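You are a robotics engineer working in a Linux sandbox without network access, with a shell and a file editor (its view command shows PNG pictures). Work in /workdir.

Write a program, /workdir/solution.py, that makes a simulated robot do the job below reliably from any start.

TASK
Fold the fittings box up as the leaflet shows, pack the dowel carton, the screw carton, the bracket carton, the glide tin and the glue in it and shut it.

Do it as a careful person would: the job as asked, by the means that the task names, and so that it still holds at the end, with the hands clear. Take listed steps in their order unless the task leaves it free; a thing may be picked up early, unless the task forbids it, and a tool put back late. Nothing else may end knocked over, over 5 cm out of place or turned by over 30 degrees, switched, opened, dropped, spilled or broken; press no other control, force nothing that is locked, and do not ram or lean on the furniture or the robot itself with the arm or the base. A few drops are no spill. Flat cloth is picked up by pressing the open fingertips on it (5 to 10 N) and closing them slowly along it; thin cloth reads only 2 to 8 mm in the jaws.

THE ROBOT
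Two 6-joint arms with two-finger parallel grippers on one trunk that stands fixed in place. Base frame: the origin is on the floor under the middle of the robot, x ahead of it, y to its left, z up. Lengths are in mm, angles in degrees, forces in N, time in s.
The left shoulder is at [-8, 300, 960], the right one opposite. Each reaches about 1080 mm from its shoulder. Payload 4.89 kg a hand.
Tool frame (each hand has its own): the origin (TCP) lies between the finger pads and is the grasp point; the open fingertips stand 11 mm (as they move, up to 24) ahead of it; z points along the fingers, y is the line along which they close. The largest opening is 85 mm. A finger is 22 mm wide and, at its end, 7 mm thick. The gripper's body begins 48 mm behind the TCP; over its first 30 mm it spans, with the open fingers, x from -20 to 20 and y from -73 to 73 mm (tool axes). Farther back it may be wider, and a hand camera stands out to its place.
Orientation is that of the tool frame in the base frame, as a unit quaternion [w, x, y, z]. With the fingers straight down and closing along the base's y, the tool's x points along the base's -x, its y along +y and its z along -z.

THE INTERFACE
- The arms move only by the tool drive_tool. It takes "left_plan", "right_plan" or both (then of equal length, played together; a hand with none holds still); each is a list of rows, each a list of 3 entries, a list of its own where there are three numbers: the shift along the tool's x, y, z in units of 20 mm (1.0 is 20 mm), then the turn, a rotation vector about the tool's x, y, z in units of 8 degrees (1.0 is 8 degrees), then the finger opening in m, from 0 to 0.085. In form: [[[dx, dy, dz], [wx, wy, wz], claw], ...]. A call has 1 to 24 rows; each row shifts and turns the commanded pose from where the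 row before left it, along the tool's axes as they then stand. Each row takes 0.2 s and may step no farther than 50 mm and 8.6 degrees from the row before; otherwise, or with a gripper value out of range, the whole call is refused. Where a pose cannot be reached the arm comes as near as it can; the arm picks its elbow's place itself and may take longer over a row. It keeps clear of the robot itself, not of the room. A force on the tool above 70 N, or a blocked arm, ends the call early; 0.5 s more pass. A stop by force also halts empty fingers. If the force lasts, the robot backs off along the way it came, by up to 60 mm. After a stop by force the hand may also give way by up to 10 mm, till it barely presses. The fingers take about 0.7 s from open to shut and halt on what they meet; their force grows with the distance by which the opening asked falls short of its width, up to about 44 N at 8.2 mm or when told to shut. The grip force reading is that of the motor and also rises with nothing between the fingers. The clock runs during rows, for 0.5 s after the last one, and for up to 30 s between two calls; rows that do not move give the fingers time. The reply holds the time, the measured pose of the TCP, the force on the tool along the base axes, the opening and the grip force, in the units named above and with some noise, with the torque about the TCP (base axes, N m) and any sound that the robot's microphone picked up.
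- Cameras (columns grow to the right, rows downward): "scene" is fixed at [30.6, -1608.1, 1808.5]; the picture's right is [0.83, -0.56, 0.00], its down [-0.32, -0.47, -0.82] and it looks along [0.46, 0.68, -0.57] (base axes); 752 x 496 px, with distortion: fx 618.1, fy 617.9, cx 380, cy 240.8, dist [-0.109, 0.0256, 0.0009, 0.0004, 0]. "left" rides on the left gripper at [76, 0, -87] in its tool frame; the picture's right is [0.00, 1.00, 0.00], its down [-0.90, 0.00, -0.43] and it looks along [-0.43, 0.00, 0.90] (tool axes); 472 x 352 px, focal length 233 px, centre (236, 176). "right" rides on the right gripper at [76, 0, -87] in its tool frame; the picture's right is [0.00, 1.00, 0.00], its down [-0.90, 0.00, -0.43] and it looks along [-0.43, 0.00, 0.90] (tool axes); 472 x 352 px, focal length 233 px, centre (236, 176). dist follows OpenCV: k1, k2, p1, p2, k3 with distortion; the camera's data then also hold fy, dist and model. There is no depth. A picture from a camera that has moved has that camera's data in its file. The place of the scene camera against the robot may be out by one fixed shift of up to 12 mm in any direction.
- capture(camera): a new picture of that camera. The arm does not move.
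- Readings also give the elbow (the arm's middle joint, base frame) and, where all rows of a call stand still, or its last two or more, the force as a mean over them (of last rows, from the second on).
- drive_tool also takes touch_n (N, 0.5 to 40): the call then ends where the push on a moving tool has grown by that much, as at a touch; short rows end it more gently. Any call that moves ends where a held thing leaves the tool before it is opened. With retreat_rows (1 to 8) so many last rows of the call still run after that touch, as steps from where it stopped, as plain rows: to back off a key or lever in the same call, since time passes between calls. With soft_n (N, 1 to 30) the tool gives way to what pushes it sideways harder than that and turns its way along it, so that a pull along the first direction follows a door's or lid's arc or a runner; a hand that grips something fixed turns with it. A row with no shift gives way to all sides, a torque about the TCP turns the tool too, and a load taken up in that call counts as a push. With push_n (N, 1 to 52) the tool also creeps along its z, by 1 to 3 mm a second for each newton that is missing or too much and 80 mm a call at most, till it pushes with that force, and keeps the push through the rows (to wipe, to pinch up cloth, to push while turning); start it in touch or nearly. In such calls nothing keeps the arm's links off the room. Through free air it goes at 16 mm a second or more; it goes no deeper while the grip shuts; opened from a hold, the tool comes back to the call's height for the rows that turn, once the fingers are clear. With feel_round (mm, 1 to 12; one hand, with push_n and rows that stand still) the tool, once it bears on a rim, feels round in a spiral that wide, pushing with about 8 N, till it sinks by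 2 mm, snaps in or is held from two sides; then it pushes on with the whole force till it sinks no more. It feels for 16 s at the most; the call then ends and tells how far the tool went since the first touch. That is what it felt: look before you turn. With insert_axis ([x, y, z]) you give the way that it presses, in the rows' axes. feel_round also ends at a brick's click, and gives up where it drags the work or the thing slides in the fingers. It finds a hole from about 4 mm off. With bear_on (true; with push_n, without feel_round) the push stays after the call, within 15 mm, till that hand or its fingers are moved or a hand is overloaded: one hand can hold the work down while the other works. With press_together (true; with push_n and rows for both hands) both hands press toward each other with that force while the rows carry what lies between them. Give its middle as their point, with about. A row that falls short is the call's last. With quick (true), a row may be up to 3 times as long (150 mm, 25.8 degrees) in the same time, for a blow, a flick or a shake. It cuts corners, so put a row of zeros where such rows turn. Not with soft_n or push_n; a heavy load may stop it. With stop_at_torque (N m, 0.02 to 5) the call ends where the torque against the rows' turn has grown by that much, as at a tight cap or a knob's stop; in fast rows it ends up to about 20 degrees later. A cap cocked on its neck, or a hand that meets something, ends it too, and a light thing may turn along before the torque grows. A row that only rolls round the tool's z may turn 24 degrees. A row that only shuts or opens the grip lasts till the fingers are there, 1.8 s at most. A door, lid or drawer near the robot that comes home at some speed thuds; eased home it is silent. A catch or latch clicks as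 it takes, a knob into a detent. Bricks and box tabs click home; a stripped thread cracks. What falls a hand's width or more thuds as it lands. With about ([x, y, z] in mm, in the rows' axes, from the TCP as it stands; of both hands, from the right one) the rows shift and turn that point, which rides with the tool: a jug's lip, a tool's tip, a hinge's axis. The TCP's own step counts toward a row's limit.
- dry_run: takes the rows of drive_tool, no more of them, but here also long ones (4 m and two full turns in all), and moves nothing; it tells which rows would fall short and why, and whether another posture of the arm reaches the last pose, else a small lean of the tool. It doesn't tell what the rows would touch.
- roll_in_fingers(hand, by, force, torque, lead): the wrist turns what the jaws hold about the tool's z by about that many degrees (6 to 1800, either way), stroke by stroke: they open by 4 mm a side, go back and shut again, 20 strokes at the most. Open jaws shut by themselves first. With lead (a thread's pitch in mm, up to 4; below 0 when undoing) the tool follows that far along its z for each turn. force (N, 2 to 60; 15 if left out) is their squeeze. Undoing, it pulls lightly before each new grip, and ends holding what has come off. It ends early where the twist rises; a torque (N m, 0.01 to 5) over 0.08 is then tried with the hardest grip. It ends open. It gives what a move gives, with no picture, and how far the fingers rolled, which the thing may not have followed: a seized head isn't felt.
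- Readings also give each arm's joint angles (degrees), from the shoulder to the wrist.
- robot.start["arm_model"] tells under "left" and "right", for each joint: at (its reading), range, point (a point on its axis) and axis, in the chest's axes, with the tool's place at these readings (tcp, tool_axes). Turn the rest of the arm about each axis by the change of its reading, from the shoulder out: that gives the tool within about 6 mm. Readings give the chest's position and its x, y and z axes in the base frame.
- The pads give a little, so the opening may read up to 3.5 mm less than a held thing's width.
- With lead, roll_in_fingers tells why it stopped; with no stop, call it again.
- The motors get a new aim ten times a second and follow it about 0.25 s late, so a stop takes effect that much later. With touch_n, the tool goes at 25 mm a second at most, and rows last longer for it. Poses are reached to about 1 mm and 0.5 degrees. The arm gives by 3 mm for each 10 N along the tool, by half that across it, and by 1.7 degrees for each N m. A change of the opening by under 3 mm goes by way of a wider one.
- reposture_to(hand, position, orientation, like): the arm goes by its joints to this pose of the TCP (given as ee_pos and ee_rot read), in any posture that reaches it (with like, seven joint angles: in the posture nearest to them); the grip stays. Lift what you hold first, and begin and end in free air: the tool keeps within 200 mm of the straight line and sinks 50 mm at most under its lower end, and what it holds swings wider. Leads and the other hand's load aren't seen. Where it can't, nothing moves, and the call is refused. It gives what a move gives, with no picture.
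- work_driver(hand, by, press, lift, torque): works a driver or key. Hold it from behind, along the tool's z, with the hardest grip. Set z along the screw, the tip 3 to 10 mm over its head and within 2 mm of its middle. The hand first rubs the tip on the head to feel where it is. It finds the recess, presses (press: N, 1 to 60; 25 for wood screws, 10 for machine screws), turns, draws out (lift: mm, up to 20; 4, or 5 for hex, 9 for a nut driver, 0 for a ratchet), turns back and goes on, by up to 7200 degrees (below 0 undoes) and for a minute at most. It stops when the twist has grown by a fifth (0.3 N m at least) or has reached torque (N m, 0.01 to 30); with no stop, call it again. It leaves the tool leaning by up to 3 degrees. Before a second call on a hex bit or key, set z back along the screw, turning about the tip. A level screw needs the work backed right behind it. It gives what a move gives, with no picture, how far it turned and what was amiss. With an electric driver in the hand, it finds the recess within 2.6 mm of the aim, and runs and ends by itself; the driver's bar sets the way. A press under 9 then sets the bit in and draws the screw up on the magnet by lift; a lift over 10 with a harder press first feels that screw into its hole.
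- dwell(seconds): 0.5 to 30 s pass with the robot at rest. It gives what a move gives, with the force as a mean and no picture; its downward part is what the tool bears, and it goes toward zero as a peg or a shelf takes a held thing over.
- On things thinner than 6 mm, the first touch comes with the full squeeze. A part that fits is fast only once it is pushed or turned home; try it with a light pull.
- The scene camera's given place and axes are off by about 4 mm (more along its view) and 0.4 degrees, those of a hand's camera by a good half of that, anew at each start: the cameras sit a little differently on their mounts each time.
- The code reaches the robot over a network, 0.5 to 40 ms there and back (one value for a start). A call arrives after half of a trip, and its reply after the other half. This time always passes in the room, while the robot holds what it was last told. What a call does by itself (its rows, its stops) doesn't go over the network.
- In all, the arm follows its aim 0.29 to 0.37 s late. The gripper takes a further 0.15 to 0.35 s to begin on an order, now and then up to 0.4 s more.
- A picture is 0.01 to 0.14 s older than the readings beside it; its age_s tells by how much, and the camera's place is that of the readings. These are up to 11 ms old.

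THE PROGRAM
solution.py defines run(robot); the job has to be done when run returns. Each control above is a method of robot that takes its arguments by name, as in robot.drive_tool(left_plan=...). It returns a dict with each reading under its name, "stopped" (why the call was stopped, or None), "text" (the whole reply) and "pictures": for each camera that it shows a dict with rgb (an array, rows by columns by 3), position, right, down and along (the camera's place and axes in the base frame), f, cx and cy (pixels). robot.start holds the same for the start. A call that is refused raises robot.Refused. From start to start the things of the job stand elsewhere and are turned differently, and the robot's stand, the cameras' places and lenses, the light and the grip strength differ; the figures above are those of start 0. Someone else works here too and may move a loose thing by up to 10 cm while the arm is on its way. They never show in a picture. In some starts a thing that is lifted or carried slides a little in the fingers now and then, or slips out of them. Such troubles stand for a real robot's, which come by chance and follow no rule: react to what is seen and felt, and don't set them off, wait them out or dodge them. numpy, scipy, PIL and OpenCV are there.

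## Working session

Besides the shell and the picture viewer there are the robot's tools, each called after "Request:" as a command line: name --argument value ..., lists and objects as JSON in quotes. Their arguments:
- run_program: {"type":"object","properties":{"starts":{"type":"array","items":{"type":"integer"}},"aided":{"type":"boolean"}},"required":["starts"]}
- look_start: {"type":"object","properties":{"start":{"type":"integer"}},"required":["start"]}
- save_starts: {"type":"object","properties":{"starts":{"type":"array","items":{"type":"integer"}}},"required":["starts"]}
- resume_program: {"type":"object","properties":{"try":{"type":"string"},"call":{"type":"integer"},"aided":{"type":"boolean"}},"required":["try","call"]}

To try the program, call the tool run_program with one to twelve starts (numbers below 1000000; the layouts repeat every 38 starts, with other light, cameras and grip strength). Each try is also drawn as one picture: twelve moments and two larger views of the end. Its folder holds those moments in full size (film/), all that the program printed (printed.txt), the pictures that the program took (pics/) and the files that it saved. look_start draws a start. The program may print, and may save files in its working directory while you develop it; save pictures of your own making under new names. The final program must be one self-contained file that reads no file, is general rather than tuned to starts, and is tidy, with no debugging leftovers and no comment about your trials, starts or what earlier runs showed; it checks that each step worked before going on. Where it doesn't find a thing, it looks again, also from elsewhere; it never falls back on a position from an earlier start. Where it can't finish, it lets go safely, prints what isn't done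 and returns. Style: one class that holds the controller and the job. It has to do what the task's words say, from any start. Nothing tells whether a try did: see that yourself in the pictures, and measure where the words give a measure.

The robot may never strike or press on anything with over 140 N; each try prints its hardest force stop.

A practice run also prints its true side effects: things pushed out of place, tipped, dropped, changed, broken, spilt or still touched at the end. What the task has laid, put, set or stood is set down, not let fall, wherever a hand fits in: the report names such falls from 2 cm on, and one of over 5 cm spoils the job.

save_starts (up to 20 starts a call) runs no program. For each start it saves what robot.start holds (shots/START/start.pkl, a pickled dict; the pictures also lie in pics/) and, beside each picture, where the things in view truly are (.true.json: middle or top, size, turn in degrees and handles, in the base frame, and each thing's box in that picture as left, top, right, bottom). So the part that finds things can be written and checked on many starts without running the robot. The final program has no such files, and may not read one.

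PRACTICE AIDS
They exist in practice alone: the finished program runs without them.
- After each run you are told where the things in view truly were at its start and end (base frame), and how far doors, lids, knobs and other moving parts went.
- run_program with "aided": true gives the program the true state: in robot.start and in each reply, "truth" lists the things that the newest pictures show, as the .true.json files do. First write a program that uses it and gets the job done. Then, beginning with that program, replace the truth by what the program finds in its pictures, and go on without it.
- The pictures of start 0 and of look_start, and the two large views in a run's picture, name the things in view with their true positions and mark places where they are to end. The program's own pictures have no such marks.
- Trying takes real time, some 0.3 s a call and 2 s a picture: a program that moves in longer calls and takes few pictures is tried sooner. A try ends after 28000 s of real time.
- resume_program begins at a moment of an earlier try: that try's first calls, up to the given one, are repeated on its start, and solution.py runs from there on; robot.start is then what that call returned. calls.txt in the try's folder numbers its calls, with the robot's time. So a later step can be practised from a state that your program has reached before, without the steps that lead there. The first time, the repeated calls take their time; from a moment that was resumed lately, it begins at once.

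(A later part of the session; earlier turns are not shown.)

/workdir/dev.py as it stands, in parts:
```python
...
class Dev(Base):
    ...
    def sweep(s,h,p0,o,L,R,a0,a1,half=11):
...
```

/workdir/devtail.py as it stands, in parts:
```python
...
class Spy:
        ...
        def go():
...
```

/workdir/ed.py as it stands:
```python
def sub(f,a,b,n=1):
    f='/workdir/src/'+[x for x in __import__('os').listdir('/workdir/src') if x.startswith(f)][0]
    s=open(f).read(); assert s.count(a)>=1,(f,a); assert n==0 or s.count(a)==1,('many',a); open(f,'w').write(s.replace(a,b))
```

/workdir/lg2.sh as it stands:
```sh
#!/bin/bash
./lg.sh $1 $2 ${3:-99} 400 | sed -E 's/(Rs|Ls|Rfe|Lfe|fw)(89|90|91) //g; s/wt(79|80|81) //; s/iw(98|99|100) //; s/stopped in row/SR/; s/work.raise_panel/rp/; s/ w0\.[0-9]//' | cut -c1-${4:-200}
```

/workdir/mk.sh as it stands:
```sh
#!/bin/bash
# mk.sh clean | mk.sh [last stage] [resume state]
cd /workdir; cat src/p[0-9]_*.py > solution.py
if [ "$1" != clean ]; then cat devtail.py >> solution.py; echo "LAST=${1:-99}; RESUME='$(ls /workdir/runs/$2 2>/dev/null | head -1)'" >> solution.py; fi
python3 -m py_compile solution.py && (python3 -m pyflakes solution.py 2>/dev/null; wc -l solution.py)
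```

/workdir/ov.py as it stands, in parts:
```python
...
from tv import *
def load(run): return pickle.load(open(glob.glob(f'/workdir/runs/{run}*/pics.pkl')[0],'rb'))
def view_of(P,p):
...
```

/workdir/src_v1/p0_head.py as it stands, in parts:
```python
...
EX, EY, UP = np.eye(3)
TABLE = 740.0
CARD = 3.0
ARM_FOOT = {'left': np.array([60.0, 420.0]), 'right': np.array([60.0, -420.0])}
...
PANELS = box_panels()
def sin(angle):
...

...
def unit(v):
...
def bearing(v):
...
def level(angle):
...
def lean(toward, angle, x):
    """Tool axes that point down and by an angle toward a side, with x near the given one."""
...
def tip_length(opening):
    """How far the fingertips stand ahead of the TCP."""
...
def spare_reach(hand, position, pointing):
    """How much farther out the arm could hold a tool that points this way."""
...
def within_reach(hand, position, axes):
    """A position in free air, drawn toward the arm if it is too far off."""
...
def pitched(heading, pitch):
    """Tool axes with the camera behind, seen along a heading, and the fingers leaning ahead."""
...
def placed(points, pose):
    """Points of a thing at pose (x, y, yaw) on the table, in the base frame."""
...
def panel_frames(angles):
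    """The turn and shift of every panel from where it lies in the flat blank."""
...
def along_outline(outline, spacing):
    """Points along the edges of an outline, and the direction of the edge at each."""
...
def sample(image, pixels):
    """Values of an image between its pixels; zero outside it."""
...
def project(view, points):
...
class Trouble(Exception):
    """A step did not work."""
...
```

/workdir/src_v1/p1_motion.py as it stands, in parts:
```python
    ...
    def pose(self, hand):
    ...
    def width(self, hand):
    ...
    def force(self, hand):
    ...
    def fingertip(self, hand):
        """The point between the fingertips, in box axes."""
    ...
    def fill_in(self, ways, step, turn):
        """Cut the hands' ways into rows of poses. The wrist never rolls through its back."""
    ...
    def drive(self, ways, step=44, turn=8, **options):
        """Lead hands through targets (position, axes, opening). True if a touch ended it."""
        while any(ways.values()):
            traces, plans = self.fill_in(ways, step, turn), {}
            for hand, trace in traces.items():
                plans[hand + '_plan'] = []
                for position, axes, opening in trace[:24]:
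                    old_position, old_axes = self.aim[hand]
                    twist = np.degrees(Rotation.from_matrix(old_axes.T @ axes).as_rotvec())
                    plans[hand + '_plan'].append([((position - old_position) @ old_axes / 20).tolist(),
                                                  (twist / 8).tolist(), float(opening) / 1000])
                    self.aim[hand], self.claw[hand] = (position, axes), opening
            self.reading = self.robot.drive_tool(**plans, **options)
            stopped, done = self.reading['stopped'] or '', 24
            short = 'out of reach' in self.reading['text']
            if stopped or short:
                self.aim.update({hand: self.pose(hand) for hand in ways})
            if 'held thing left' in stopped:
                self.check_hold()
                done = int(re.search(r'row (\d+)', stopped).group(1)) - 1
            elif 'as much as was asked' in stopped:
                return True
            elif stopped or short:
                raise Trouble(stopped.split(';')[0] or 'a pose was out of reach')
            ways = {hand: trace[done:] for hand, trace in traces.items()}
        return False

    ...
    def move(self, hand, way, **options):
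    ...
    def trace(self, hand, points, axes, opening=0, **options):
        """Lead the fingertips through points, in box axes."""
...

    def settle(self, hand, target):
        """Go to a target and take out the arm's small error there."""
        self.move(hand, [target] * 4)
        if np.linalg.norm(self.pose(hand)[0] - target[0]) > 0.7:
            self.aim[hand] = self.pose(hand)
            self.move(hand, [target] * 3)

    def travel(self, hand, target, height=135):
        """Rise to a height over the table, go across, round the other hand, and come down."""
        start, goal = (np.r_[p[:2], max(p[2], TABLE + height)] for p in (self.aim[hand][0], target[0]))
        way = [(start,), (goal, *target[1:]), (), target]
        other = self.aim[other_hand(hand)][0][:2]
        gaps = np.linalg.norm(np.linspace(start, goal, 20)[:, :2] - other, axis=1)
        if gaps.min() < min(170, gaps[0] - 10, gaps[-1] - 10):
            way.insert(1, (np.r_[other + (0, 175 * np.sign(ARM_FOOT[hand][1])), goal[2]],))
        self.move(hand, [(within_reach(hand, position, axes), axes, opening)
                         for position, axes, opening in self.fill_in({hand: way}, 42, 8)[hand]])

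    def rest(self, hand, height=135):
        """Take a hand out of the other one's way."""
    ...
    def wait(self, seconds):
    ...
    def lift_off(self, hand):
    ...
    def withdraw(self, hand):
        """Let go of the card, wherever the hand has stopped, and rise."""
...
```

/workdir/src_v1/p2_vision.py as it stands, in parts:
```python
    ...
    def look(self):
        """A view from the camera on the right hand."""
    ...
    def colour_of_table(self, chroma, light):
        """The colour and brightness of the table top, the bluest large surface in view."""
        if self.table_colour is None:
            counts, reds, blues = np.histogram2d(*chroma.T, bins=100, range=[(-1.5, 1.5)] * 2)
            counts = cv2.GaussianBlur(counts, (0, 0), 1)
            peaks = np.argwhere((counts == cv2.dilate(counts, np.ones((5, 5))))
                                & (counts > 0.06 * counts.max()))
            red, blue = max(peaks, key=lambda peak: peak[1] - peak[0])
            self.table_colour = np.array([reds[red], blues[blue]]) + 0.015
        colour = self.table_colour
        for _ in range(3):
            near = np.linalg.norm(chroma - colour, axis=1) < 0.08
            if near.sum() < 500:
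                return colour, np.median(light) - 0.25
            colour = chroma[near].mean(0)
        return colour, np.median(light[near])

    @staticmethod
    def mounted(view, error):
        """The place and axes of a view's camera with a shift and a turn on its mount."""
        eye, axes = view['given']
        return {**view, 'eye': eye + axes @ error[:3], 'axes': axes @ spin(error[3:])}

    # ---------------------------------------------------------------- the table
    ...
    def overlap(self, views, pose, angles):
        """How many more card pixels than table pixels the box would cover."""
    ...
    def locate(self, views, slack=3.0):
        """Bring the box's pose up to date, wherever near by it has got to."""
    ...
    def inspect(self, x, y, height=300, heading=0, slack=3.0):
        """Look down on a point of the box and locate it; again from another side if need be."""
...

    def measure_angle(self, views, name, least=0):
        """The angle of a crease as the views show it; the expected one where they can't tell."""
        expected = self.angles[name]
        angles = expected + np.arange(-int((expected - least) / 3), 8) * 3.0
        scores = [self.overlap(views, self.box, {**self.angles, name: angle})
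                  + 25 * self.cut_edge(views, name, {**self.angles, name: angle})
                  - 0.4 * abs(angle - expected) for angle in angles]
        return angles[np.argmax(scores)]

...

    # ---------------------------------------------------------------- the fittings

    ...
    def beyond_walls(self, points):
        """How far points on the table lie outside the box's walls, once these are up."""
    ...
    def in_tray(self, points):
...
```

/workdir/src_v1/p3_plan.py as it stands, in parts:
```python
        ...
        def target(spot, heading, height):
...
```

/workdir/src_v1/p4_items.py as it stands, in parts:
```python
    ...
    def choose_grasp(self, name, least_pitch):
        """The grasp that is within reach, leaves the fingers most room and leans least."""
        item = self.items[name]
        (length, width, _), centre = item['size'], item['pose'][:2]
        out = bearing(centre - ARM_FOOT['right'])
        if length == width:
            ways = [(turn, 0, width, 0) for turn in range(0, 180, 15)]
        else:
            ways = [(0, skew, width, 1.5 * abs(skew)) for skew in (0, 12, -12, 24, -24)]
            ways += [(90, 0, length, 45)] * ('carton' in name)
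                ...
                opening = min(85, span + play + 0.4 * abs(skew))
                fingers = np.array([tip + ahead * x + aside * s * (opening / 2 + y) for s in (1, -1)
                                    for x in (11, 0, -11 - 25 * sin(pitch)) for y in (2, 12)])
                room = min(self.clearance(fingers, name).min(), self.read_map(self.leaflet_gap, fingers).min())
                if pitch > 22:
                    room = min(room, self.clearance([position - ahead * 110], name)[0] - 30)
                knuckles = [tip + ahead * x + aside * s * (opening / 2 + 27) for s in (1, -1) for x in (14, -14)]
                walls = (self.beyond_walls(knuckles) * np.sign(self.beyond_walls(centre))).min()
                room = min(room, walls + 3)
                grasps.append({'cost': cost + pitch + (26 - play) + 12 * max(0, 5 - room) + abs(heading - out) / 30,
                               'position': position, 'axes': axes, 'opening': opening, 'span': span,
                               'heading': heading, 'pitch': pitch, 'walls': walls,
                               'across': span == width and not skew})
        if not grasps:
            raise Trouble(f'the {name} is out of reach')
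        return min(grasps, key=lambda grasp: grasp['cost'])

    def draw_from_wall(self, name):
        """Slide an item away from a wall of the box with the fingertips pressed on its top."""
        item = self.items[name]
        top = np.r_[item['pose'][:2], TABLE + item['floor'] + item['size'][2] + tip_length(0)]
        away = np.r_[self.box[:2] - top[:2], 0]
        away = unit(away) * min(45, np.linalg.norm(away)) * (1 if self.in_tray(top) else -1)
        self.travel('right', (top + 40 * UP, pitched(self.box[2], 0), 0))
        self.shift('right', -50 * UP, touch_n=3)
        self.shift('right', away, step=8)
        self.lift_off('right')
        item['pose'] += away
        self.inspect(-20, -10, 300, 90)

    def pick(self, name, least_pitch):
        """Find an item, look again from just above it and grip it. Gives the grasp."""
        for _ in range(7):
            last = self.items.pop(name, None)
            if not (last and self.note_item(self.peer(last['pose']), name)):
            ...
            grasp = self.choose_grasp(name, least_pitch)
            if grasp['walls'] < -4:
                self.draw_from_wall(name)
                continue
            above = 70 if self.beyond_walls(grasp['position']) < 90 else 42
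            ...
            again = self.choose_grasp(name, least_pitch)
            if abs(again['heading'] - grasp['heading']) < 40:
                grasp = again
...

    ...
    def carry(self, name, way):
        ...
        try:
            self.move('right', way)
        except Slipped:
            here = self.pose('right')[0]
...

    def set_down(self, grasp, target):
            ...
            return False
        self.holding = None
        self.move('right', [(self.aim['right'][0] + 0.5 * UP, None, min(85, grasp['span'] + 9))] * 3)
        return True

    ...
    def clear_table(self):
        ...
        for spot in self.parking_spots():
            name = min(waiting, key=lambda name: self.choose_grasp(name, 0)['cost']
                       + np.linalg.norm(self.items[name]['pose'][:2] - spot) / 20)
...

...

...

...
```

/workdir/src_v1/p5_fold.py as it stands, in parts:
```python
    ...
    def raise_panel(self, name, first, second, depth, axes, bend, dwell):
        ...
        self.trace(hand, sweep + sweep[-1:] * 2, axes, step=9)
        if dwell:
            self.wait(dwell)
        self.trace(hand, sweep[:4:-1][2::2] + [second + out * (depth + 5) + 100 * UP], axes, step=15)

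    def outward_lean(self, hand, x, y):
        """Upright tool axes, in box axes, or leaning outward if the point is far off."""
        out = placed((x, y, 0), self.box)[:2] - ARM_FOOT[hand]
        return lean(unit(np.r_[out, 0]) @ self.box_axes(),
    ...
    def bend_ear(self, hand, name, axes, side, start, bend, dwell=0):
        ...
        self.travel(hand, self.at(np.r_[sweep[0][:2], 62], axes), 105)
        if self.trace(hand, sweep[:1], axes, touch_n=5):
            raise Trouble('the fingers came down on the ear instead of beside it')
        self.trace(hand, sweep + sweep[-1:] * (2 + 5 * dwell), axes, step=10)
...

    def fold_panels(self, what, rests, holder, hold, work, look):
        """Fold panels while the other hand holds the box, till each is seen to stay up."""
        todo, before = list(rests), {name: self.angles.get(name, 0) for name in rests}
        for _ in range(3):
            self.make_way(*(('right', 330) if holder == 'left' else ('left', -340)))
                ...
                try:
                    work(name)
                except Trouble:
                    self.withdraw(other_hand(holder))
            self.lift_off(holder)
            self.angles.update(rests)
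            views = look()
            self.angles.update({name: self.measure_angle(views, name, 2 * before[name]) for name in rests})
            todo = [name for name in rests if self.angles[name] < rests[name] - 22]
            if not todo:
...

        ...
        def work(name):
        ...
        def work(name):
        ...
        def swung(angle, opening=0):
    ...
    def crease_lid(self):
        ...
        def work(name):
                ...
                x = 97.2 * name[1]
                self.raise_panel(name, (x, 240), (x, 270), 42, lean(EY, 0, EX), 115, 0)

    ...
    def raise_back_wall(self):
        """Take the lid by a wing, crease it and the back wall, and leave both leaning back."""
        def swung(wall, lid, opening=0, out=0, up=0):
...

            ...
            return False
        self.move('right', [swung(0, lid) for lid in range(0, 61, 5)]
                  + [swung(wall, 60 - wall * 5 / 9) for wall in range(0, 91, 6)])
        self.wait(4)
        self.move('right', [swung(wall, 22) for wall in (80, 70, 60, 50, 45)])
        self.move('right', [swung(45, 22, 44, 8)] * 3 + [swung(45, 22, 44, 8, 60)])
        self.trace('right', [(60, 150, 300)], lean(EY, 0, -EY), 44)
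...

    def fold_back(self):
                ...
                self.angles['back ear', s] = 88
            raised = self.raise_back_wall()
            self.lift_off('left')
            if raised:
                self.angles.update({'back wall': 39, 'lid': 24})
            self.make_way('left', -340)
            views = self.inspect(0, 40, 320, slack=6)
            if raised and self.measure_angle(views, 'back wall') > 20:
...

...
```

```bash
cd /workdir; cat > lg.sh <<'E'
#!/bin/bash
# lg.sh RUN FROM_STAGE [TO_STAGE] [width]   RUN = 059 or 059_start6
f=/workdir/runs/$1/log.txt; [ -f $f ] || f=$(ls /workdir/runs/$1*/log.txt | head -1)
awk -v a=$2 -v b=${3:-99} '/^=====/{s=$2} s>=a&&s<=b' $f | sed 's/  */ /g; s/\[ /[/g; s/ \]/]/g' | cut -c1-${4:-200}
E
sed -i "s#glob.glob(f'/workdir/runs/{run}\*/pics.pkl')\[0\]#sorted(glob.glob(f'/workdir/runs/{run}*/pics.pkl'),key=len)[0]#" ov.py
echo S6; ./lg2.sh 059_start6 9 9 330 | grep -A3 "out of reach" | head -5;./lg2.sh 059_start6 9 9 130 | grep "raise_back"; echo S2; ./lg2.sh 059_start2 0 1 | grep "= \|=====" ; echo S25; ./lg2.sh 059_start25 6 7 | grep -v "hold_down\|skim" | sed -E 's/ (Rbe|Lbe)[0-9]+//g; s/fold_front.//; s/\| 7.. -1.. 18.//' | head -48
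```

```text
S6
357 756s fold_back/raise_back_wall (l[0 2 29]z7.9) R[93.2 61.3 143.8] F[3.3 2.8 -7.9] w3.5 | 754 -69 180 lid13 flap100 Rw90 right hand out of reach, approached as far as the arm can: row 1 (row 1: the arm would meet the other arm; short by 6.0 mm and 2.0 degrees)
358 758s let_go (l[-1 -4 29]z6.4) R[93. 60.1 143.2] F[1.3 0.9 -1.3] w18.3 | 754 -69 180 lid27 flap100 Rw82 
359 762s let_go/rest (l[0 -4 28]z6.4) R[134.6 544.2 268.7] F[-0.7 0.3 -0.1] w17.8 | 754 -69 180 Lbe94 bw36 
360 767s let_go/rest L[181.1 -300.1 253.] F[0.1 0.3 0.5] | 754 -70 180 lid21 flap92 Rw58 
352 741s fold_back/raise_back_wall (l[-1 0 30]z6.5) R[101.3 236.3 86.9] F[0.5 -0.3 0.3] w50.2 | 753 -72 180 Lbe94 flap100 Rw58 
353 743s fold_back/raise_back_wall (l[-1 0 29]z6.5) R[94.5 233.2 15.9] F[2.7 0.8 2.2] w3.0 | 754 -72 181 flap100 Rw90 
354 749s fold_back/raise_back_wall (l[-1 1 29]z6.7) R[94.5 105.8 139.2] F[0.1 0.4 -8.2] w3.5 | 754 -72 181 lid23 flap100 Rw90 
355 750s fold_back/raise_back_wall (l[3 3 37]z7.8) R[93.3 61.8 144.3] F[2.7 2.9 -9.8] w3.5 | 754 -70 180 lid13 flap100 Rw90 
356 755s fold_back/raise_back_wall L[-39.1 -33.2 7.9] F[1.1 1.1 29.7] R[93.3 61.3 143.8] F[2.5 2.4 -7.3] w3.5 | 754 -69 180 lid13 
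357 756s fold_back/raise_back_wall (l[0 2 29]z7.9) R[93.2 61.3 143.8] F[3.3 2.8 -7.9] w3.5 | 754 -69 180 lid13 flap100 Rw90 right 
S2
===== 0 find the box and the fittings call 0
 = map_table 645.0
 = fit_box n=477 
 = locate True [830.7 -396.4 148.5] err[0.7 2.6 0.5]
 = find_item bracket carton none
 = find_item dowel carton none
 = find_item glide tin [748.8 -52.4 0.] (43, 43, 22) m0.85 err[0.8 1.6 -90.]
 = find_item screw carton [820.8 -128.9 80.6] (58, 40, 24) m0.84 err[1.8 1.1 -0.4]
 = find_item glue none
 = find_item bracket carton none
 = find_item dowel carton [720.9 -208.6 -47.5] (66, 44, 26) m0.92 err[0.9 1.4 1.5]
 = find_item glue none
 = find_item bracket carton [974.7 -161.8 -23.1] (50, 44, 28) m0.90 err[0.7 1.2 -0.1]
 = find_item glue none
 = find_item glue [1022.2 -31.2 150.] (55, 34, 20) m0.91 err[2.4 2. 1.]
===== 1 put the fittings aside call 15
 = plan_pushes [(np.complex128(-151+0j), 85, 389, np.int64(80)), (np.complex128(-26+356j), 85, 567, np.int64(180))]
 = parking_spots [[700.0, -955.0], [785.0, -925.0], [700.0, -865.0], [785.0, -835.0], [860.0, -785.0]]
S25
===== 6 turn the front ears in call 189
190 391s fold_panels/make_way L[18.9 -340.1 140.8] F[0.3 -0.3 -0.3]  Rs84 Ls86 Rfe-29 Lfe-23 
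197 406s work/bend_ear L[-141.1 -101.4 57.1] F[-0.1 0.2 0.4] (r[0 0 25]z6.1)  Rs84 Ls86 Lfe-23 
198 409s work/bend_ear L[-140.7 -103.8 16.4] F[-1.1 -1.9 1.7] (r[0 0 25]z6.1)  Rs84 Ls83 Lfe-19 TOUCH
199 411s withdraw/lift_off L[-142.2 -102.4 126.7] F[0.1 0.1 0.4] (r[0 0 25]z6.1)  Rs84 Ls83 Lfe-18 
200 414s work/bend_ear L[141.3 -100.5 60.] F[-0.5 -0.6 0.5] (r[0 1 25]z6.1)  Rs84 Ls83 Rfe-29 
201 416s work/bend_ear L[142.4 -100.6 10.2] F[-0.8 -0.1 -0.3] (r[0 0 24]z6.1)  Rs84 Ls83 Rfe-29 
202 421s work/bend_ear L[70. -62. 11.1] F[-0.4 -0.9 1.2] (r[1 0 25]z6.1)  Ls83 Rfe150 
203 424s work/bend_ear L[67. -103.2 84.2] F[-0.6 0.2 0.2] (r[1 0 24]z6.1)  Rs87 Ls83 Rfe78 
204 425s fold_panels/lift_off R[1.3 33.5 103.8] F[-0.5 0.3 -0.4]  Rs87 Ls83 Rfe78 
205 429s look_at_tray/make_way L[22. -348. 146.7] F[0.1 -0.1 -1.]  Rs87 Ls83 Rfe78 Lfe-18 
206 434s look_at_tray/inspect R[10.1 1.3 276.2] F[-0.2 -0.4 0.3]  Rs87 Ls83 Rfe78 Lfe-18 
207 LOOK right look_at_tray inspect
 = fit_box n=195 
 = locate True [763.4 -171.3 180.1] err[-0.6 0.7 0.1]
 = measure_angle ('front ear', -1) -21.0
 = measure_angle ('front ear', 1) 78.0
208 436s fold_panels/make_way L[22.2 -338.4 145.7] F[-0.4 0.3 0.8]  Rs87 Ls83 Rfe78 Lfe-18 
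215 450s work/bend_ear L[-136.8 -101.9 65.] F[0. 0.6 0.4] (r[0 1 25]z5.8)  Rs87 Ls83 Rfe78 Lfe-18 
216 452s work/bend_ear L[-138.9 -100.4 17.6] F[-0. -0.1 0.] (r[-1 1 25]z5.8)  Rs87 Ls83 Lfe-18 
217 458s work/bend_ear L[-70.7 -60.5 16.3] F[0.4 -0.6 1.] (r[0 0 25]z5.8)  Rs87 Ls85 Lfe146 
218 461s work/bend_ear L[-64.1 -102.1 86.8] F[-0.1 -1.1 0.5] (r[-2 0 25]z5.8)  Rs87 Ls84 Lfe78 
219 462s fold_panels/lift_off R[1.9 34.7 102.9] F[0.6 0.9 -0.6]  Rs87 Ls84 Lfe78 
220 466s look_at_tray/make_way L[22. -348.2 147.2] F[0.2 -0.3 -0.5]  Rs87 Ls84 Rfe78 Lfe78 
221 470s look_at_tray/inspect R[8.4 0.7 277.7] F[-0.6 0.8 0.]  Rs87 Ls84 Rfe78 Lfe78 
222 LOOK right look_at_tray inspect
 = fit_box n=203 
 = locate True [763.4 -171.4 180.1] err[-0.6 0.6 0.1]
 = measure_angle ('front ear', -1) 69.0
 = measure_angle ('front ear', 1) 78.0
===== 7 raise and lock the front wall call 222
229 485s raise_front_wall L[1.8 -173.9 49.1] F[-0.6 -0.1 -0.2] w60.4 (r[1 -1 39]z6.0)  Rs87 Ls84 Rfe78 
234 492s raise_front_wall L[-1. -165. 3.7] F[-0.4 -2.7 1.8] w61.2 (r[0 -2 40]z6.0)  Rs87 Rfe78 Lfe78 TOUCH
235 492s raise_front_wall L[-0.9 -164.2 3.7] F[1.3 -11.7 2.8] w62.1 (r[0 0 38]z6.0)  Rs87 Rfe78 Lfe78 
236 496s raise_front_wall L[-0.9 -144.6 43.9] F[1.7 -10.9 7.2] w62.3 (r[-1 1 39]z6.0)  Rs87 Rfe78 Lfe78 wt22 iw30 
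237 498s raise_front_wall L[0.8 -175.1 4.8] F[-0.6 -0.1 -0.8] w60.5 (r[0 1 39]z6.0)  Rs87 Ls84 Rfe78 wt6 iw10 
238 501s raise_front_wall L[-0.1 -142.5 35.5] F[1.4 -6.9 4.3] w61.7 (r[1 -1 39]z6.0)  Rs87 Rfe78 Lfe78 wt23 iw33 
239 503s raise_front_wall L[-0.9 -155.8 34.2] F[-0.8 5.2 0.] w2.5 (r[0 -1 39]z6.1)  Rs87 Rfe78 Lfe78 fw10 wt21 iw31 
240 507s raise_front_wall L[-0.6 -88.8 81.2] F[-2. -3.1 2.5] w2.5 (r[0 -3 39]z6.1)  Rs83 fw88 wt5 iw5 
241 510s raise_front_wall L[0.6 -125.3 114.3] F[0.2 -0.5 0.1] w30.0 (r[2 0 38]z6.1)  Rs83 Ls82 Rfe79 fw43 wt9 iw14 
242 512s lock_front_wall L[-1. -194. 59.3] F[-0.1 -0.2 -0.2] (r[1 -2 40]z6.1)  Rs83 Ls82 Lfe78 fw43 wt9 iw14 
243 518s lock_front_wall L[-0.4 -56.5 61.3] F[2.2 -2. 6.6] (r[0 -1 39]z6.1)  Rs82 Rfe106 Lfe104 fw92 wt47 iw32 
244 520s lock_front_wall L[-0.4 -76.2 51.4] F[-1.4 1.1 8.] w42.8 (r[1 -1 37]z6.1)  Rs83 Rfe97 Lfe97 wt51 iw46 
245 521s lock_front_wall L[-0.4 -73.5 43.3] F[-4.2 1. 6.8] w41.0 (r[1 -1 39]z6.1)  Rs84 Rfe95 Lfe95 wt52 iw60 
246 523s lock_front_wall L[-0.2 -73.4 33.7] F[-2.2 0.8 7.4] w39.4 (r[0 -1 39]z6.1)  Rs85 Rfe93 Lfe93 wt52 iw78 
247 524s lock_front_wall L[-0.3 -75.3 28.3] F[-2.1 -2.6 12.3] w36.3 (r[-1 0 39]z6.1)  Rs86 Rfe92 Lfe92 wt52 iw93 
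248 526s lock_front_wall L[-0.5 -76.9 15.2] F[-0.9 -1.9 6.7] w34.9 (r[2 -1 40]z6.1)  Rs87 wt54 iw105 
249 527s lock_front_wall L[-0. -76.1 7.1] F[0. 2. 1.] w39.9 (r[1 -2 39]z6.1)  Rs87 fw87 wt47 iw95 SR 3 (left hand): the held thing left the tool; the comman
```

```bash
cd /workdir; ./lg2.sh 059_start25 7 7 | grep -v "hold_down\|skim\|LOOK\|look_at" | sed -E 's/ (Rbe|Lbe)[0-9]+//g; s/fold_front.//; s/\| 7.. -1.. 18.//; s/\(r[^)]*\)//; s/lock_front_wall//' | awk '$1>249' | head -36; echo; ./lg2.sh 059_start29 8 8 | grep "= m\|= l"; ./lg2.sh 059_start6 8 9 | grep "= m\|= l"; ./lg2.sh 059_start6 9 9 | grep bend_ear | cut -c1-150
```

```text
===== 7 raise and lock the front wall call 222
250 529s  L[0.2 -75.5 2.9] F[-3.6 7.7 1.1] w35.5   Rs87 fw88 wt34 iw109 
251 530s  L[1. -79.7 2.6] F[0.3 0.3 1.2] w25.6   Rs88 wt39 iw118 SR 3 (left hand): the held thing left the tool; the comman
252 531s  L[1. -79.8 2.6] F[-0.8 4.4 -3.4] w25.1   Rs88 wt40 iw117 
253 532s  L[1. -83.4 4.1] F[1.1 2.3 0.2] w18.1   Rs88 wt44 iw123 
254 534s  L[0.5 -86.7 5.] F[1.3 -2.9 -4.3] w11.2   Rs88 wt55 iw122 
255 535s  L[0.4 -87.7 5.1] F[0.9 -1.5 -7.2] w9.0   Rs88 wt58 iw122 
256 537s  L[-1.4 -89.8 102.1] F[-0.1 -0.4 0.3] w30.0   Rs88 Ls88 Lfe86 fw51 wt30 iw70 
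257 538s lift_off R[1.7 33.8 98.2] F[-0.7 -0.2 -0.3]  Rs88 Rfe86 Lfe86 fw51 wt30 iw70 
 = fit_box n=134 
 = locate True [763.2 -171.5 180.4] err[-0.8 0.5 -0.6]
267 561s  L[0.3 -162.7 54.2] F[-0.8 0.1 0.9] w50.2   Rs88 Ls88 Rfe86 fw51 wt30 iw70 
268 567s  L[0.9 -72.2 43.5] F[-0. -2.4 0.4] w42.8   Rs88 fw88 wt34 iw79 
269 568s  L[0.9 -73.6 42.5] F[-1. -1.4 2.2] w40.2   Rs88 fw88 wt34 iw81 
270 570s  L[0.9 -74.2 31.5] F[1.7 -0.5 1.7] w38.3   Rs88 fw88 wt39 iw91 
271 571s  L[0.9 -75.9 25.1] F[-0.1 -0.4 2.7] w34.5   Rs88 fw88 wt41 
272 572s  L[0.8 -76.7 16.7] F[-0.4 -0.7 2.1] w33.7   Rs88 fw88 wt43 iw104 
273 574s  L[0.2 -77. 7.2] F[1. 0.5 1.7] w32.2   Rs88 fw88 wt42 iw108 
274 575s  L[0.7 -80. 5.7] F[-1.3 4.1 -1.4] w25.3   Rs88 wt40 iw118 
275 577s  L[0.9 -83.3 5.8] F[-0.7 3.6 0.4] w17.8   Rs88 wt45 iw123 
276 578s  L[1.3 -86. 5.8] F[2.1 -3.7 -0.3] w11.9   Rs88 wt53 iw122 SR 2 (left hand): the held thing left the tool; the comman
277 579s  L[1.2 -86.2 5.7] F[4.6 -4.9 -0.1] w11.4   Rs88 wt55 iw121 
278 580s  L[0.8 -87.4 5.7] F[5.8 -5.5 -0.3] w9.4   Rs88 wt58 iw122 
279 582s  L[-1.4 -86.5 101.3] F[-0.2 -0.1 1.2] w29.9   Rs88 Ls88 Lfe86 fw51 wt31 iw71 
280 583s lift_off R[3.5 34.5 99.3] F[0.4 -0.2 -0.1]  Rs88 Rfe86 Lfe86 fw51 wt31 iw71 
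 = fit_box n=149 
 = locate True [763.4 -172. 180.4] err[-0.6 1. -0.6]
290 605s  L[-0.1 -165.4 56.4] F[0.1 -1.4 0.4] w50.3   Rs88 Ls88 Lfe86 fw51 wt31 iw71 
291 611s  L[0.8 -71.7 44.2] F[-0.1 -2.9 0.7] w42.0   Rs87 wt33 iw78 
292 613s  L[0.6 -72.6 42.5] F[0.1 -1.6 1.6] w40.6   Rs87 wt34 iw80 
293 614s  L[2.1 -74.1 31.9] F[-1. -0.7 2.1] w37.9   Rs87 wt38 iw91 
294 616s  L[2.1 -75.9 24.8] F[0.5 -1.7 1.] w34.5   Rs87 fw88 wt41 
295 618s  L[2.7 -74.8 12.7] F[-0.7 6. -0.8] w38.7   Rs88 fw87 wt20 iw116 
296 620s  L[1.6 -77. 5.7] F[1.2 -2.7 2.3] w31.3   fw88 wt39 iw111 
297 622s  L[1.4 -79.3 5.3] F[-0.2 -1.6 -0.5] w26.3   wt38 iw118 
298 623s  L[1.6 -83.2 5.2] F[1.3 -1.5 0.5] w17.9   wt44 iw124 SR 3 (left hand): the held thing left the tool; the comman

 = locate True [759.3 -69. 179.8] err[0.3 -1. -0.2]
 = locate True [759.3 -68.9 179.8] err[-0.7 -0.9 -0.2]
 = locate True [760. -68.2 179.8] err[-0. -0.2 -0.2]
 = measure_angle flap 104.0
 = measure_angle ('wing', -1) 57.0
 = measure_angle ('wing', 1) 15.0
 = locate True [759.3 -68.3 179.8] err[0.3 -1.3 -0.2]
 = locate True [759.6 -67.8 179.9] err[0.6 -0.8 -0.1]
 = measure_angle flap 104.0
 = measure_angle ('wing', -1) 57.0
 = measure_angle ('wing', 1) 15.0
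 = locate True [759.3 -67.9 179.8] err[0.3 -0.9 -0.2]
 = locate True [760. -67.2 179.8] err[1. -0.2 -0.2]
 = measure_angle flap 104.0
 = measure_angle ('wing', -1) 57.0
 = measure_angle ('wing', 1) 15.0
 = locate True [752.2 -72.2 180.3] err[-0.8 -0.2 0.3]
 = locate True [752.6 -72.5 180.2] err[-0.4 -0.5 0.2]
 = locate True [752.7 -72.6 180.4] err[-0.3 -0.6 0.4]
 = measure_angle flap 101.0
 = measure_angle ('wing', -1) 57.0
 = measure_angle ('wing', 1) 60.0
344 711s fold_back/bend_ear (l[0 -1 30]z6.5) R[79.4 121.6 63.3] F[0.7 0.1 0.3] | 753 -72 180 Rbe79 Rw58 
345 714s fold_back/bend_ear (l[0 0 30]z6.5) R[79.3 120. 14.3] F[0.2 -0.3 -1.6] | 753 -72 180 Rbe79 Rw58 
346 720s fold_back/bend_ear (l[0 0 30]z6.5) R[72.2 54.9 15.3] F[-0.9 0.5 0.] | 753 -72 180 Rbe157 
347 723s fold_back/bend_ear (l[-1 0 29]z6.5) R[60. 90.2 84.8] F[-0.2 0.3 0.3] | 753 -72 180 Rbe90 
348 726s fold_back/bend_ear (l[0 -1 30]z6.5) R[-86.1 122. 65.2] F[1.2 -0.6 0.6] | 753 -72 180 Lbe81 Lw58 
349 728s fold_back/bend_ear (l[0 1 30]z6.5) R[-85.6 122.2 14.] F[-0.3 0.2 0.8] | 753 -72 180 Lbe81 Lw58 
350 734s fold_back/bend_ear (l[0 0 30]z6.5) R[-79.3 54.4 15.1] F[1. -1.3 -0.1] | 753 -72 180 Lbe165 
351 737s fold_back/bend_ear (l[0 -1 29]z6.5) R[-67. 91.1 85.3] F[-0.2 -0.2 0.5] | 753 -72 180 Lbe94 
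```

```bash
cd /workdir; ./lg.sh 059_start29 8 8 | grep LOOK | head -3; n=($(./lg.sh 059_start29 8 8 | grep LOOK | awk '{print $1}')); python3 ov.py 059_start29 ${n[1]} ${n[2]}; cat ta.py
```

```text
240 LOOK right look_at_tray inspect
308 LOOK right look_at_tray inspect
310 LOOK right fold_panels inspect
from ov import *
NM={'right side':('side',1),'left side':('side',-1),'right front ear':('front ear',1),'left front ear':('front ear',-1),'right back ear':('back ear',1),'left back ear':('back ear',-1),'front wall':'front wall','back wall':'back wall','lid':'lid','lid flap':'flap','right lid wing':('wing',1),'left lid wing':('wing',-1)}
P=load(sys.argv[1])
for i,p in enumerate(P):
    if not p['angles'] or 'inspect' not in p['who'] or (len(sys.argv)>2 and str(p['n']) not in sys.argv[2:]): continue
    b,v=view_of(P,p); b.locate([v]); print('pic',p['n'])
    for k,n in NM.items():
        if not b.angles.get(n): continue
        t=p['truth'].get('fittings box '+k); A=np.arange(-45,112,3.)
        ov=np.array([b.overlap([v],b.box,{**b.angles,n:a}) for a in A]); ce=np.array([b.cut_edge([v],n,{**b.angles,n:a}) for a in A]); ov-=ov.max()
        if 'ear' in k or len(sys.argv)>2: print(f"  {k:16s} true {t and round(t['now'])} exp {b.angles[n]:.0f} -> {b.measure_angle([v],n,-45 if 'ear' in k else 0):.0f} | edge peak {A[ce.argmax()]:.0f} {ce.max():.1f} med {np.median(ce):.1f} | ov {ov[::5].round().astype(int)}")
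```

View /workdir/v/a.png

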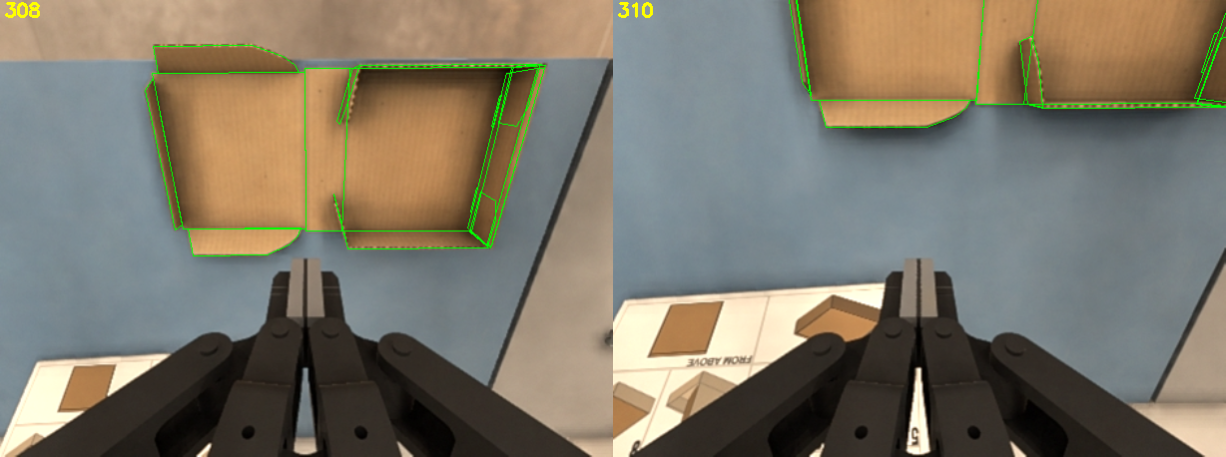

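```bash
cd /workdir; cat > /tmp/e.py <<'E'
from ed import sub
# vision
s=open('/workdir/src/p2_vision.py').read()
a=s.index('    def measure_angle'); b=s.index('    # ---------------------------------------------------------------- the fittings')
sub('p2',s[a:b],'''    def measure_angle(self, views, name, least=0, most=105):
        """The angle of a crease as the views show it; the expected one where they can't tell."""
        rim = along_outline(PANELS[name][3], 2)[0]
        rim = np.c_[rim, np.full(len(rim), CARD / 2)]
        heights = rim @ panel_frames({**self.angles, name: 60})[name][0][2]
        rim = rim[heights > heights.max() - 9]
        flutes = [np.minimum(cv2.dilate(view['flutes'], np.ones((3, 3))), 0.4) for view in views]

        def score(angle):
            angles = {**self.angles, name: angle}
            turn, shift = panel_frames(angles)[name]
            points = placed(rim @ turn.T + shift, self.box)
            cut_edge = sum(sample(dark, project(view, points)).sum() for dark, view in zip(flutes, views))
            return self.overlap(views, self.box, angles) + 25 * cut_edge - 1.5 * abs(angle - self.angles[name])

        return max(np.arange(least, most + 1, 3.0), key=score)

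''')
# motion
sub('p1',"            stopped, done = self.reading['stopped'] or '', 24\n","            self.clicks += self.reading['text'].count('click')\n            stopped, done = self.reading['stopped'] or '', 24\n")
sub('p0',"        self.holding = None\n","        self.holding = None\n        self.clicks = 0\n")
sub('p1','''        self.move(hand, [(within_reach(hand, position, axes), axes, opening)
                         for position, axes, opening in self.fill_in({hand: way}, 42, 8)[hand]])
''','''        self.go(hand, [(within_reach(hand, position, axes), axes, opening)
                       for position, axes, opening in self.fill_in({hand: way}, 42, 8)[hand]])
''')
sub('p1','''    def settle(self, hand, target):
        """Go to a target and take out the arm's small error there."""
        self.move(hand, [target] * 4)
        if np.linalg.norm(self.pose(hand)[0] - target[0]) > 0.7:
            self.aim[hand] = self.pose(hand)
            self.move(hand, [target] * 3)
''','''    def go(self, hand, way):
        """Move through free air and reckon on from where the hand has truly come to rest."""
        self.move(hand, way + [()] * 3)
        self.aim[hand] = self.pose(hand)

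    def settle(self, hand, target):
        """Go to a target and take out the arm's small error there."""
        self.go(hand, [target])
        if np.linalg.norm(self.aim[hand][0] - target[0]) > 0.7:
            self.go(hand, [target])
''')
sub('p4',"            self.move('right', way)\n        except Slipped","            self.go('right', way)\n        except Slipped")
# folding
sub('p5','''        if dwell:
            self.wait(dwell)
        self.trace(hand, sweep[:4:-1][2::2] + [second + out * (depth + 5) + 100 * UP], axes, step=15)
''','''        self.wait(dwell)
        bent = np.linalg.norm(self.force(hand)) > 1.8
        self.trace(hand, sweep[:4:-1][2::2] + [second + out * (depth + 5) + 100 * UP], axes, step=15)
        if not bent:
            raise Trouble('the panel got away from the fingers')
''')
sub('p5',"lean(EY, 0, EX), 115, 0)","lean(EY, 0, EX), 113, 0.5)")
sub('p5',"        if self.trace(hand, sweep[:1], axes, touch_n=5):\n","        if self.trace(hand, sweep[:1], axes, touch_n=5) and self.fingertip(hand)[2] > sweep[0][2] + 8:\n")
sub('p5','''                    work(name)
                except''','''                    work(name)
                    self.angles[name] = rests[name]
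                except''')
sub('p5','''            self.angles.update(rests)
            views = look()
            self.angles.update({name: self.measure_angle(views, name, 2 * before[name]) for name in rests})
''','''            views = look()
            self.angles.update({name: self.measure_angle(views, name, 2 * before[name]) for name in todo})
''')
sub('p5','''        todo, before = list(rests), {name: self.angles.get(name, 0) for name in rests}
''','''        todo, before = list(rests), {name: self.angles.setdefault(name, 0) for name in rests}
''')
sub('p5','''            for _ in range(3):
                for y, z, opening in ((-94, 4.5, 32), (-94, 4.5, 25), (-93, 5, 17), (-91, 6.5, 9), (-88, 8, 0)):
                    self.move(hand, [hem(y, z, 0, opening)] * 3, step=8)
                if self.width(hand) > 11.5:
                    self.move(hand, [hem(-88, 12)] * 3)
                if self.width(hand) < 11.5:
                    break
''','''            for _ in range(3):
                self.clicks = 0
                for y, z, opening in ((-94, 4.5, 32), (-94, 4.5, 25), (-93, 5, 17), (-91, 6.5, 9), (-88, 8, 0)):
                    self.move(hand, [hem(y, z, 0, opening)] * 3, step=8)
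                if self.width(hand) > 11.5:
                    self.move(hand, [hem(-88, 12)] * 3)
                if self.width(hand) < 11.5 and self.clicks < 2:
                    # The inner wall stands too high for its tabs: stroke it down.
                    for z, opening in ((10, 14), (24, 14), (24, 4), (12, 4), (12, 0)):
                        self.move(hand, [hem(-88, z, 0, opening)] * 3, step=6)
                if self.width(hand) < 11.5:
                    break
''')
sub('p5','''        self.move('right', [swung(0, lid) for lid in range(0, 61, 5)]
                  + [swung(wall, 60 - wall * 5 / 9) for wall in range(0, 91, 6)])
        self.wait(4)
        self.move('right', [swung(wall, 22) for wall in (80, 70, 60, 50, 45)])
''','''        self.move('right', [swung(0, lid) for lid in range(0, 61, 5)]
                  + [swung(wall, 60 - 0.62 * wall) for wall in range(0, 91, 6)])
        self.wait(4)
        self.move('right', [swung(wall, 40 - 0.4 * wall) for wall in (80, 70, 60, 50, 45)])
''')
sub('p5','''            raised = self.raise_back_wall()
''','''            try:
                raised = self.raise_back_wall()
            except Trouble:
                self.withdraw('right')
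                raised = self.fingertip('right')[1] < 150
''')
# items
s=open('/workdir/src/p4_items.py').read()
a=s.index('    def draw_from_wall'); b=s.index('    def pick(')
sub('p4',s[a:b],'''    def draw_out(self, name):
        """Slide an item from a wall of the box, or nearer, with the fingertips on its top."""
        item = self.items[name]
        top = np.r_[item['pose'][:2], TABLE + item['floor'] + item['size'][2]]
        heading = bearing(top[:2] - ARM_FOOT['right'])
        way = -80 * level(heading)
        by_box = self.beyond_walls(top) < 90
        if by_box:
            heading, way = self.box[2], np.r_[self.box[:2] - top[:2], 0]
            way = unit(way) * min(45, np.linalg.norm(way)) * (1 if self.in_tray(top) else -1)
        for pitch in range(0, 46, 3):
            axes = pitched(heading, pitch)
            position = top + UP * 11 * sin(pitch) - axes[:, 2] * tip_length(0)
            if spare_reach('right', position, axes[:, 2]) > 6:
                break
        self.travel('right', (position + 30 * UP, axes, 0), 110)
        self.move('right', [(position - 8 * UP,)], touch_n=3)
        self.shift('right', way, step=8)
        self.lift_off('right')
        item['pose'] += way
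        if by_box:
            self.inspect(-20, -10, 300, 90)

''')
sub('p4','''            if grasp['walls'] < -4:
                self.draw_from_wall(name)
''','''            if not grasp:
                self.draw_out(name)
''')
sub('p4',"            if abs(again['heading']","            if again and abs(again['heading']")
sub('p4','''        if not grasps:
            raise Trouble(f'the {name} is out of reach')
        return min(grasps, key=lambda grasp: grasp['cost'])
''','''        return min(grasps, key=lambda grasp: grasp['cost'], default=None)
''')
sub('p4',"leaves the fingers most room and leans least.","leaves the fingers most room and leans least, if any.")
sub('p4','''                room = min(room, walls + 3)
''','''                if walls < -4:
                    continue
                room = min(room, walls + 3)
''')
sub('p4',"'heading': heading, 'pitch': pitch, 'walls': walls,\n                               'across'","'heading': heading, 'pitch': pitch, 'across'")
sub('p4',"self.choose_grasp(name, 0)['cost']","(self.choose_grasp(name, 0) or {'cost': 500})['cost']")
E
python3 /tmp/e.py; cat > ta.py <<'E'
from ov import *
NM={'right side':('side',1),'left side':('side',-1),'right front ear':('front ear',1),'left front ear':('front ear',-1),'right back ear':('back ear',1),'left back ear':('back ear',-1),'front wall':'front wall','back wall':'back wall','lid':'lid','lid flap':'flap','right lid wing':('wing',1),'left lid wing':('wing',-1)}
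for run in sys.argv[1:]:
  P=load(run)
  for i,p in enumerate(P):
    if not p['angles'] or 'inspect' not in p['who']: continue
    b,v=view_of(P,p); b.locate([v]); o=''
    for k,n in NM.items():
        if not b.angles.get(n): continue
        t=p['truth'].get('fittings box '+k)
        if t:
            lo=-40 if 'ear' in k else 0
            m=b.measure_angle([v],n,lo); e=b.angles[n]; b.angles[n]=lo; m2=b.measure_angle([v],n,lo); b.angles[n]=e
            if abs(m-t['now'])>12 or abs(m2-t['now'])>12: o+=f" | {k} true {t['now']:.0f} -> {m:.0f}/{m2:.0f}"
    print(run,p['n'],o)
E
./mk.sh 99; python3 ta.py 059_start29 059_start6 058 056
```

```text
1748 solution.py
059_start29 159 
059_start29 177  | right back ear true 82 -> 80/-40
059_start29 195  | right front ear true 78 -> 80/-40 | right back ear true 82 -> 83/-40
059_start29 230  | right front ear true 90 -> 86/-40 | right back ear true 81 -> 83/-40
059_start29 240  | right front ear true 90 -> 89/-40 | left front ear true 90 -> 89/-40 | right back ear true 81 -> 83/-40
059_start29 308  | right front ear true 90 -> 92/-40 | left front ear true 90 -> 89/-40 | right back ear true 81 -> 83/-40
059_start29 310  | right side true 90 -> 90/0 | right front ear true 90 -> 89/-40 | left front ear true 90 -> 89/-7 | front wall true 90 -> 105/0
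059_start29 347  | right front ear true 90 -> 89/-40 | left front ear true 90 -> 89/-40 | right back ear true 81 -> 83/-40
059_start29 349  | right side true 90 -> 90/0 | right front ear true 90 -> 89/-40 | left front ear true 90 -> 89/-7 | front wall true 90 -> 90/0
059_start29 386  | right front ear true 90 -> 89/-40 | left front ear true 90 -> 89/-40 | right back ear true 81 -> 83/-40
059_start29 388  | right side true 90 -> 90/0 | right front ear true 90 -> 89/-40 | left front ear true 90 -> 89/-7 | front wall true 90 -> 90/0
059_start6 182 
059_start6 201 
059_start6 220 
059_start6 257 
059_start6 267  | right front ear true 90 -> 92/-4 | left front ear true 90 -> 89/-40
059_start6 335  | right front ear true 90 -> 92/-7 | left front ear true 90 -> 89/-40
059_start6 337  | right side true 90 -> 90/0 | right front ear true 90 -> 89/-40 | left front ear true 90 -> 89/-4 | front wall true 90 -> 105/0
058 423  | lid true 22 -> 21/0 | right lid wing true 56 -> 57/0 | left lid wing true 56 -> 57/0
058 435  | right back ear true 90 -> 101/-40 | left back ear true 90 -> 101/-1 | lid true 67 -> 81/81 | right lid wing true 88 -> 87/39
058 441  | right side true 90 -> 90/0 | right back ear true 90 -> 89/-40 | left back ear true 90 -> 74/44 | lid true 90 -> 90/0 | lid flap true 99 -> 90/57 | right lid wing true 88 -> 87/0
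056 320 
```

```bash
cd /workdir; cat > /tmp/e.py <<'E'
from ed import sub
sub('p5','''            if self.measure_angle(views, 'lid') > 55:
''','''            if all(self.measure_angle(views, name) > ajar[name] - 18 for name in ajar):
''')
sub('p5',"'lid': 73,","'lid': 70,")
E
python3 /tmp/e.py; ./mk.sh 99
```

```text
1748 solution.py
```

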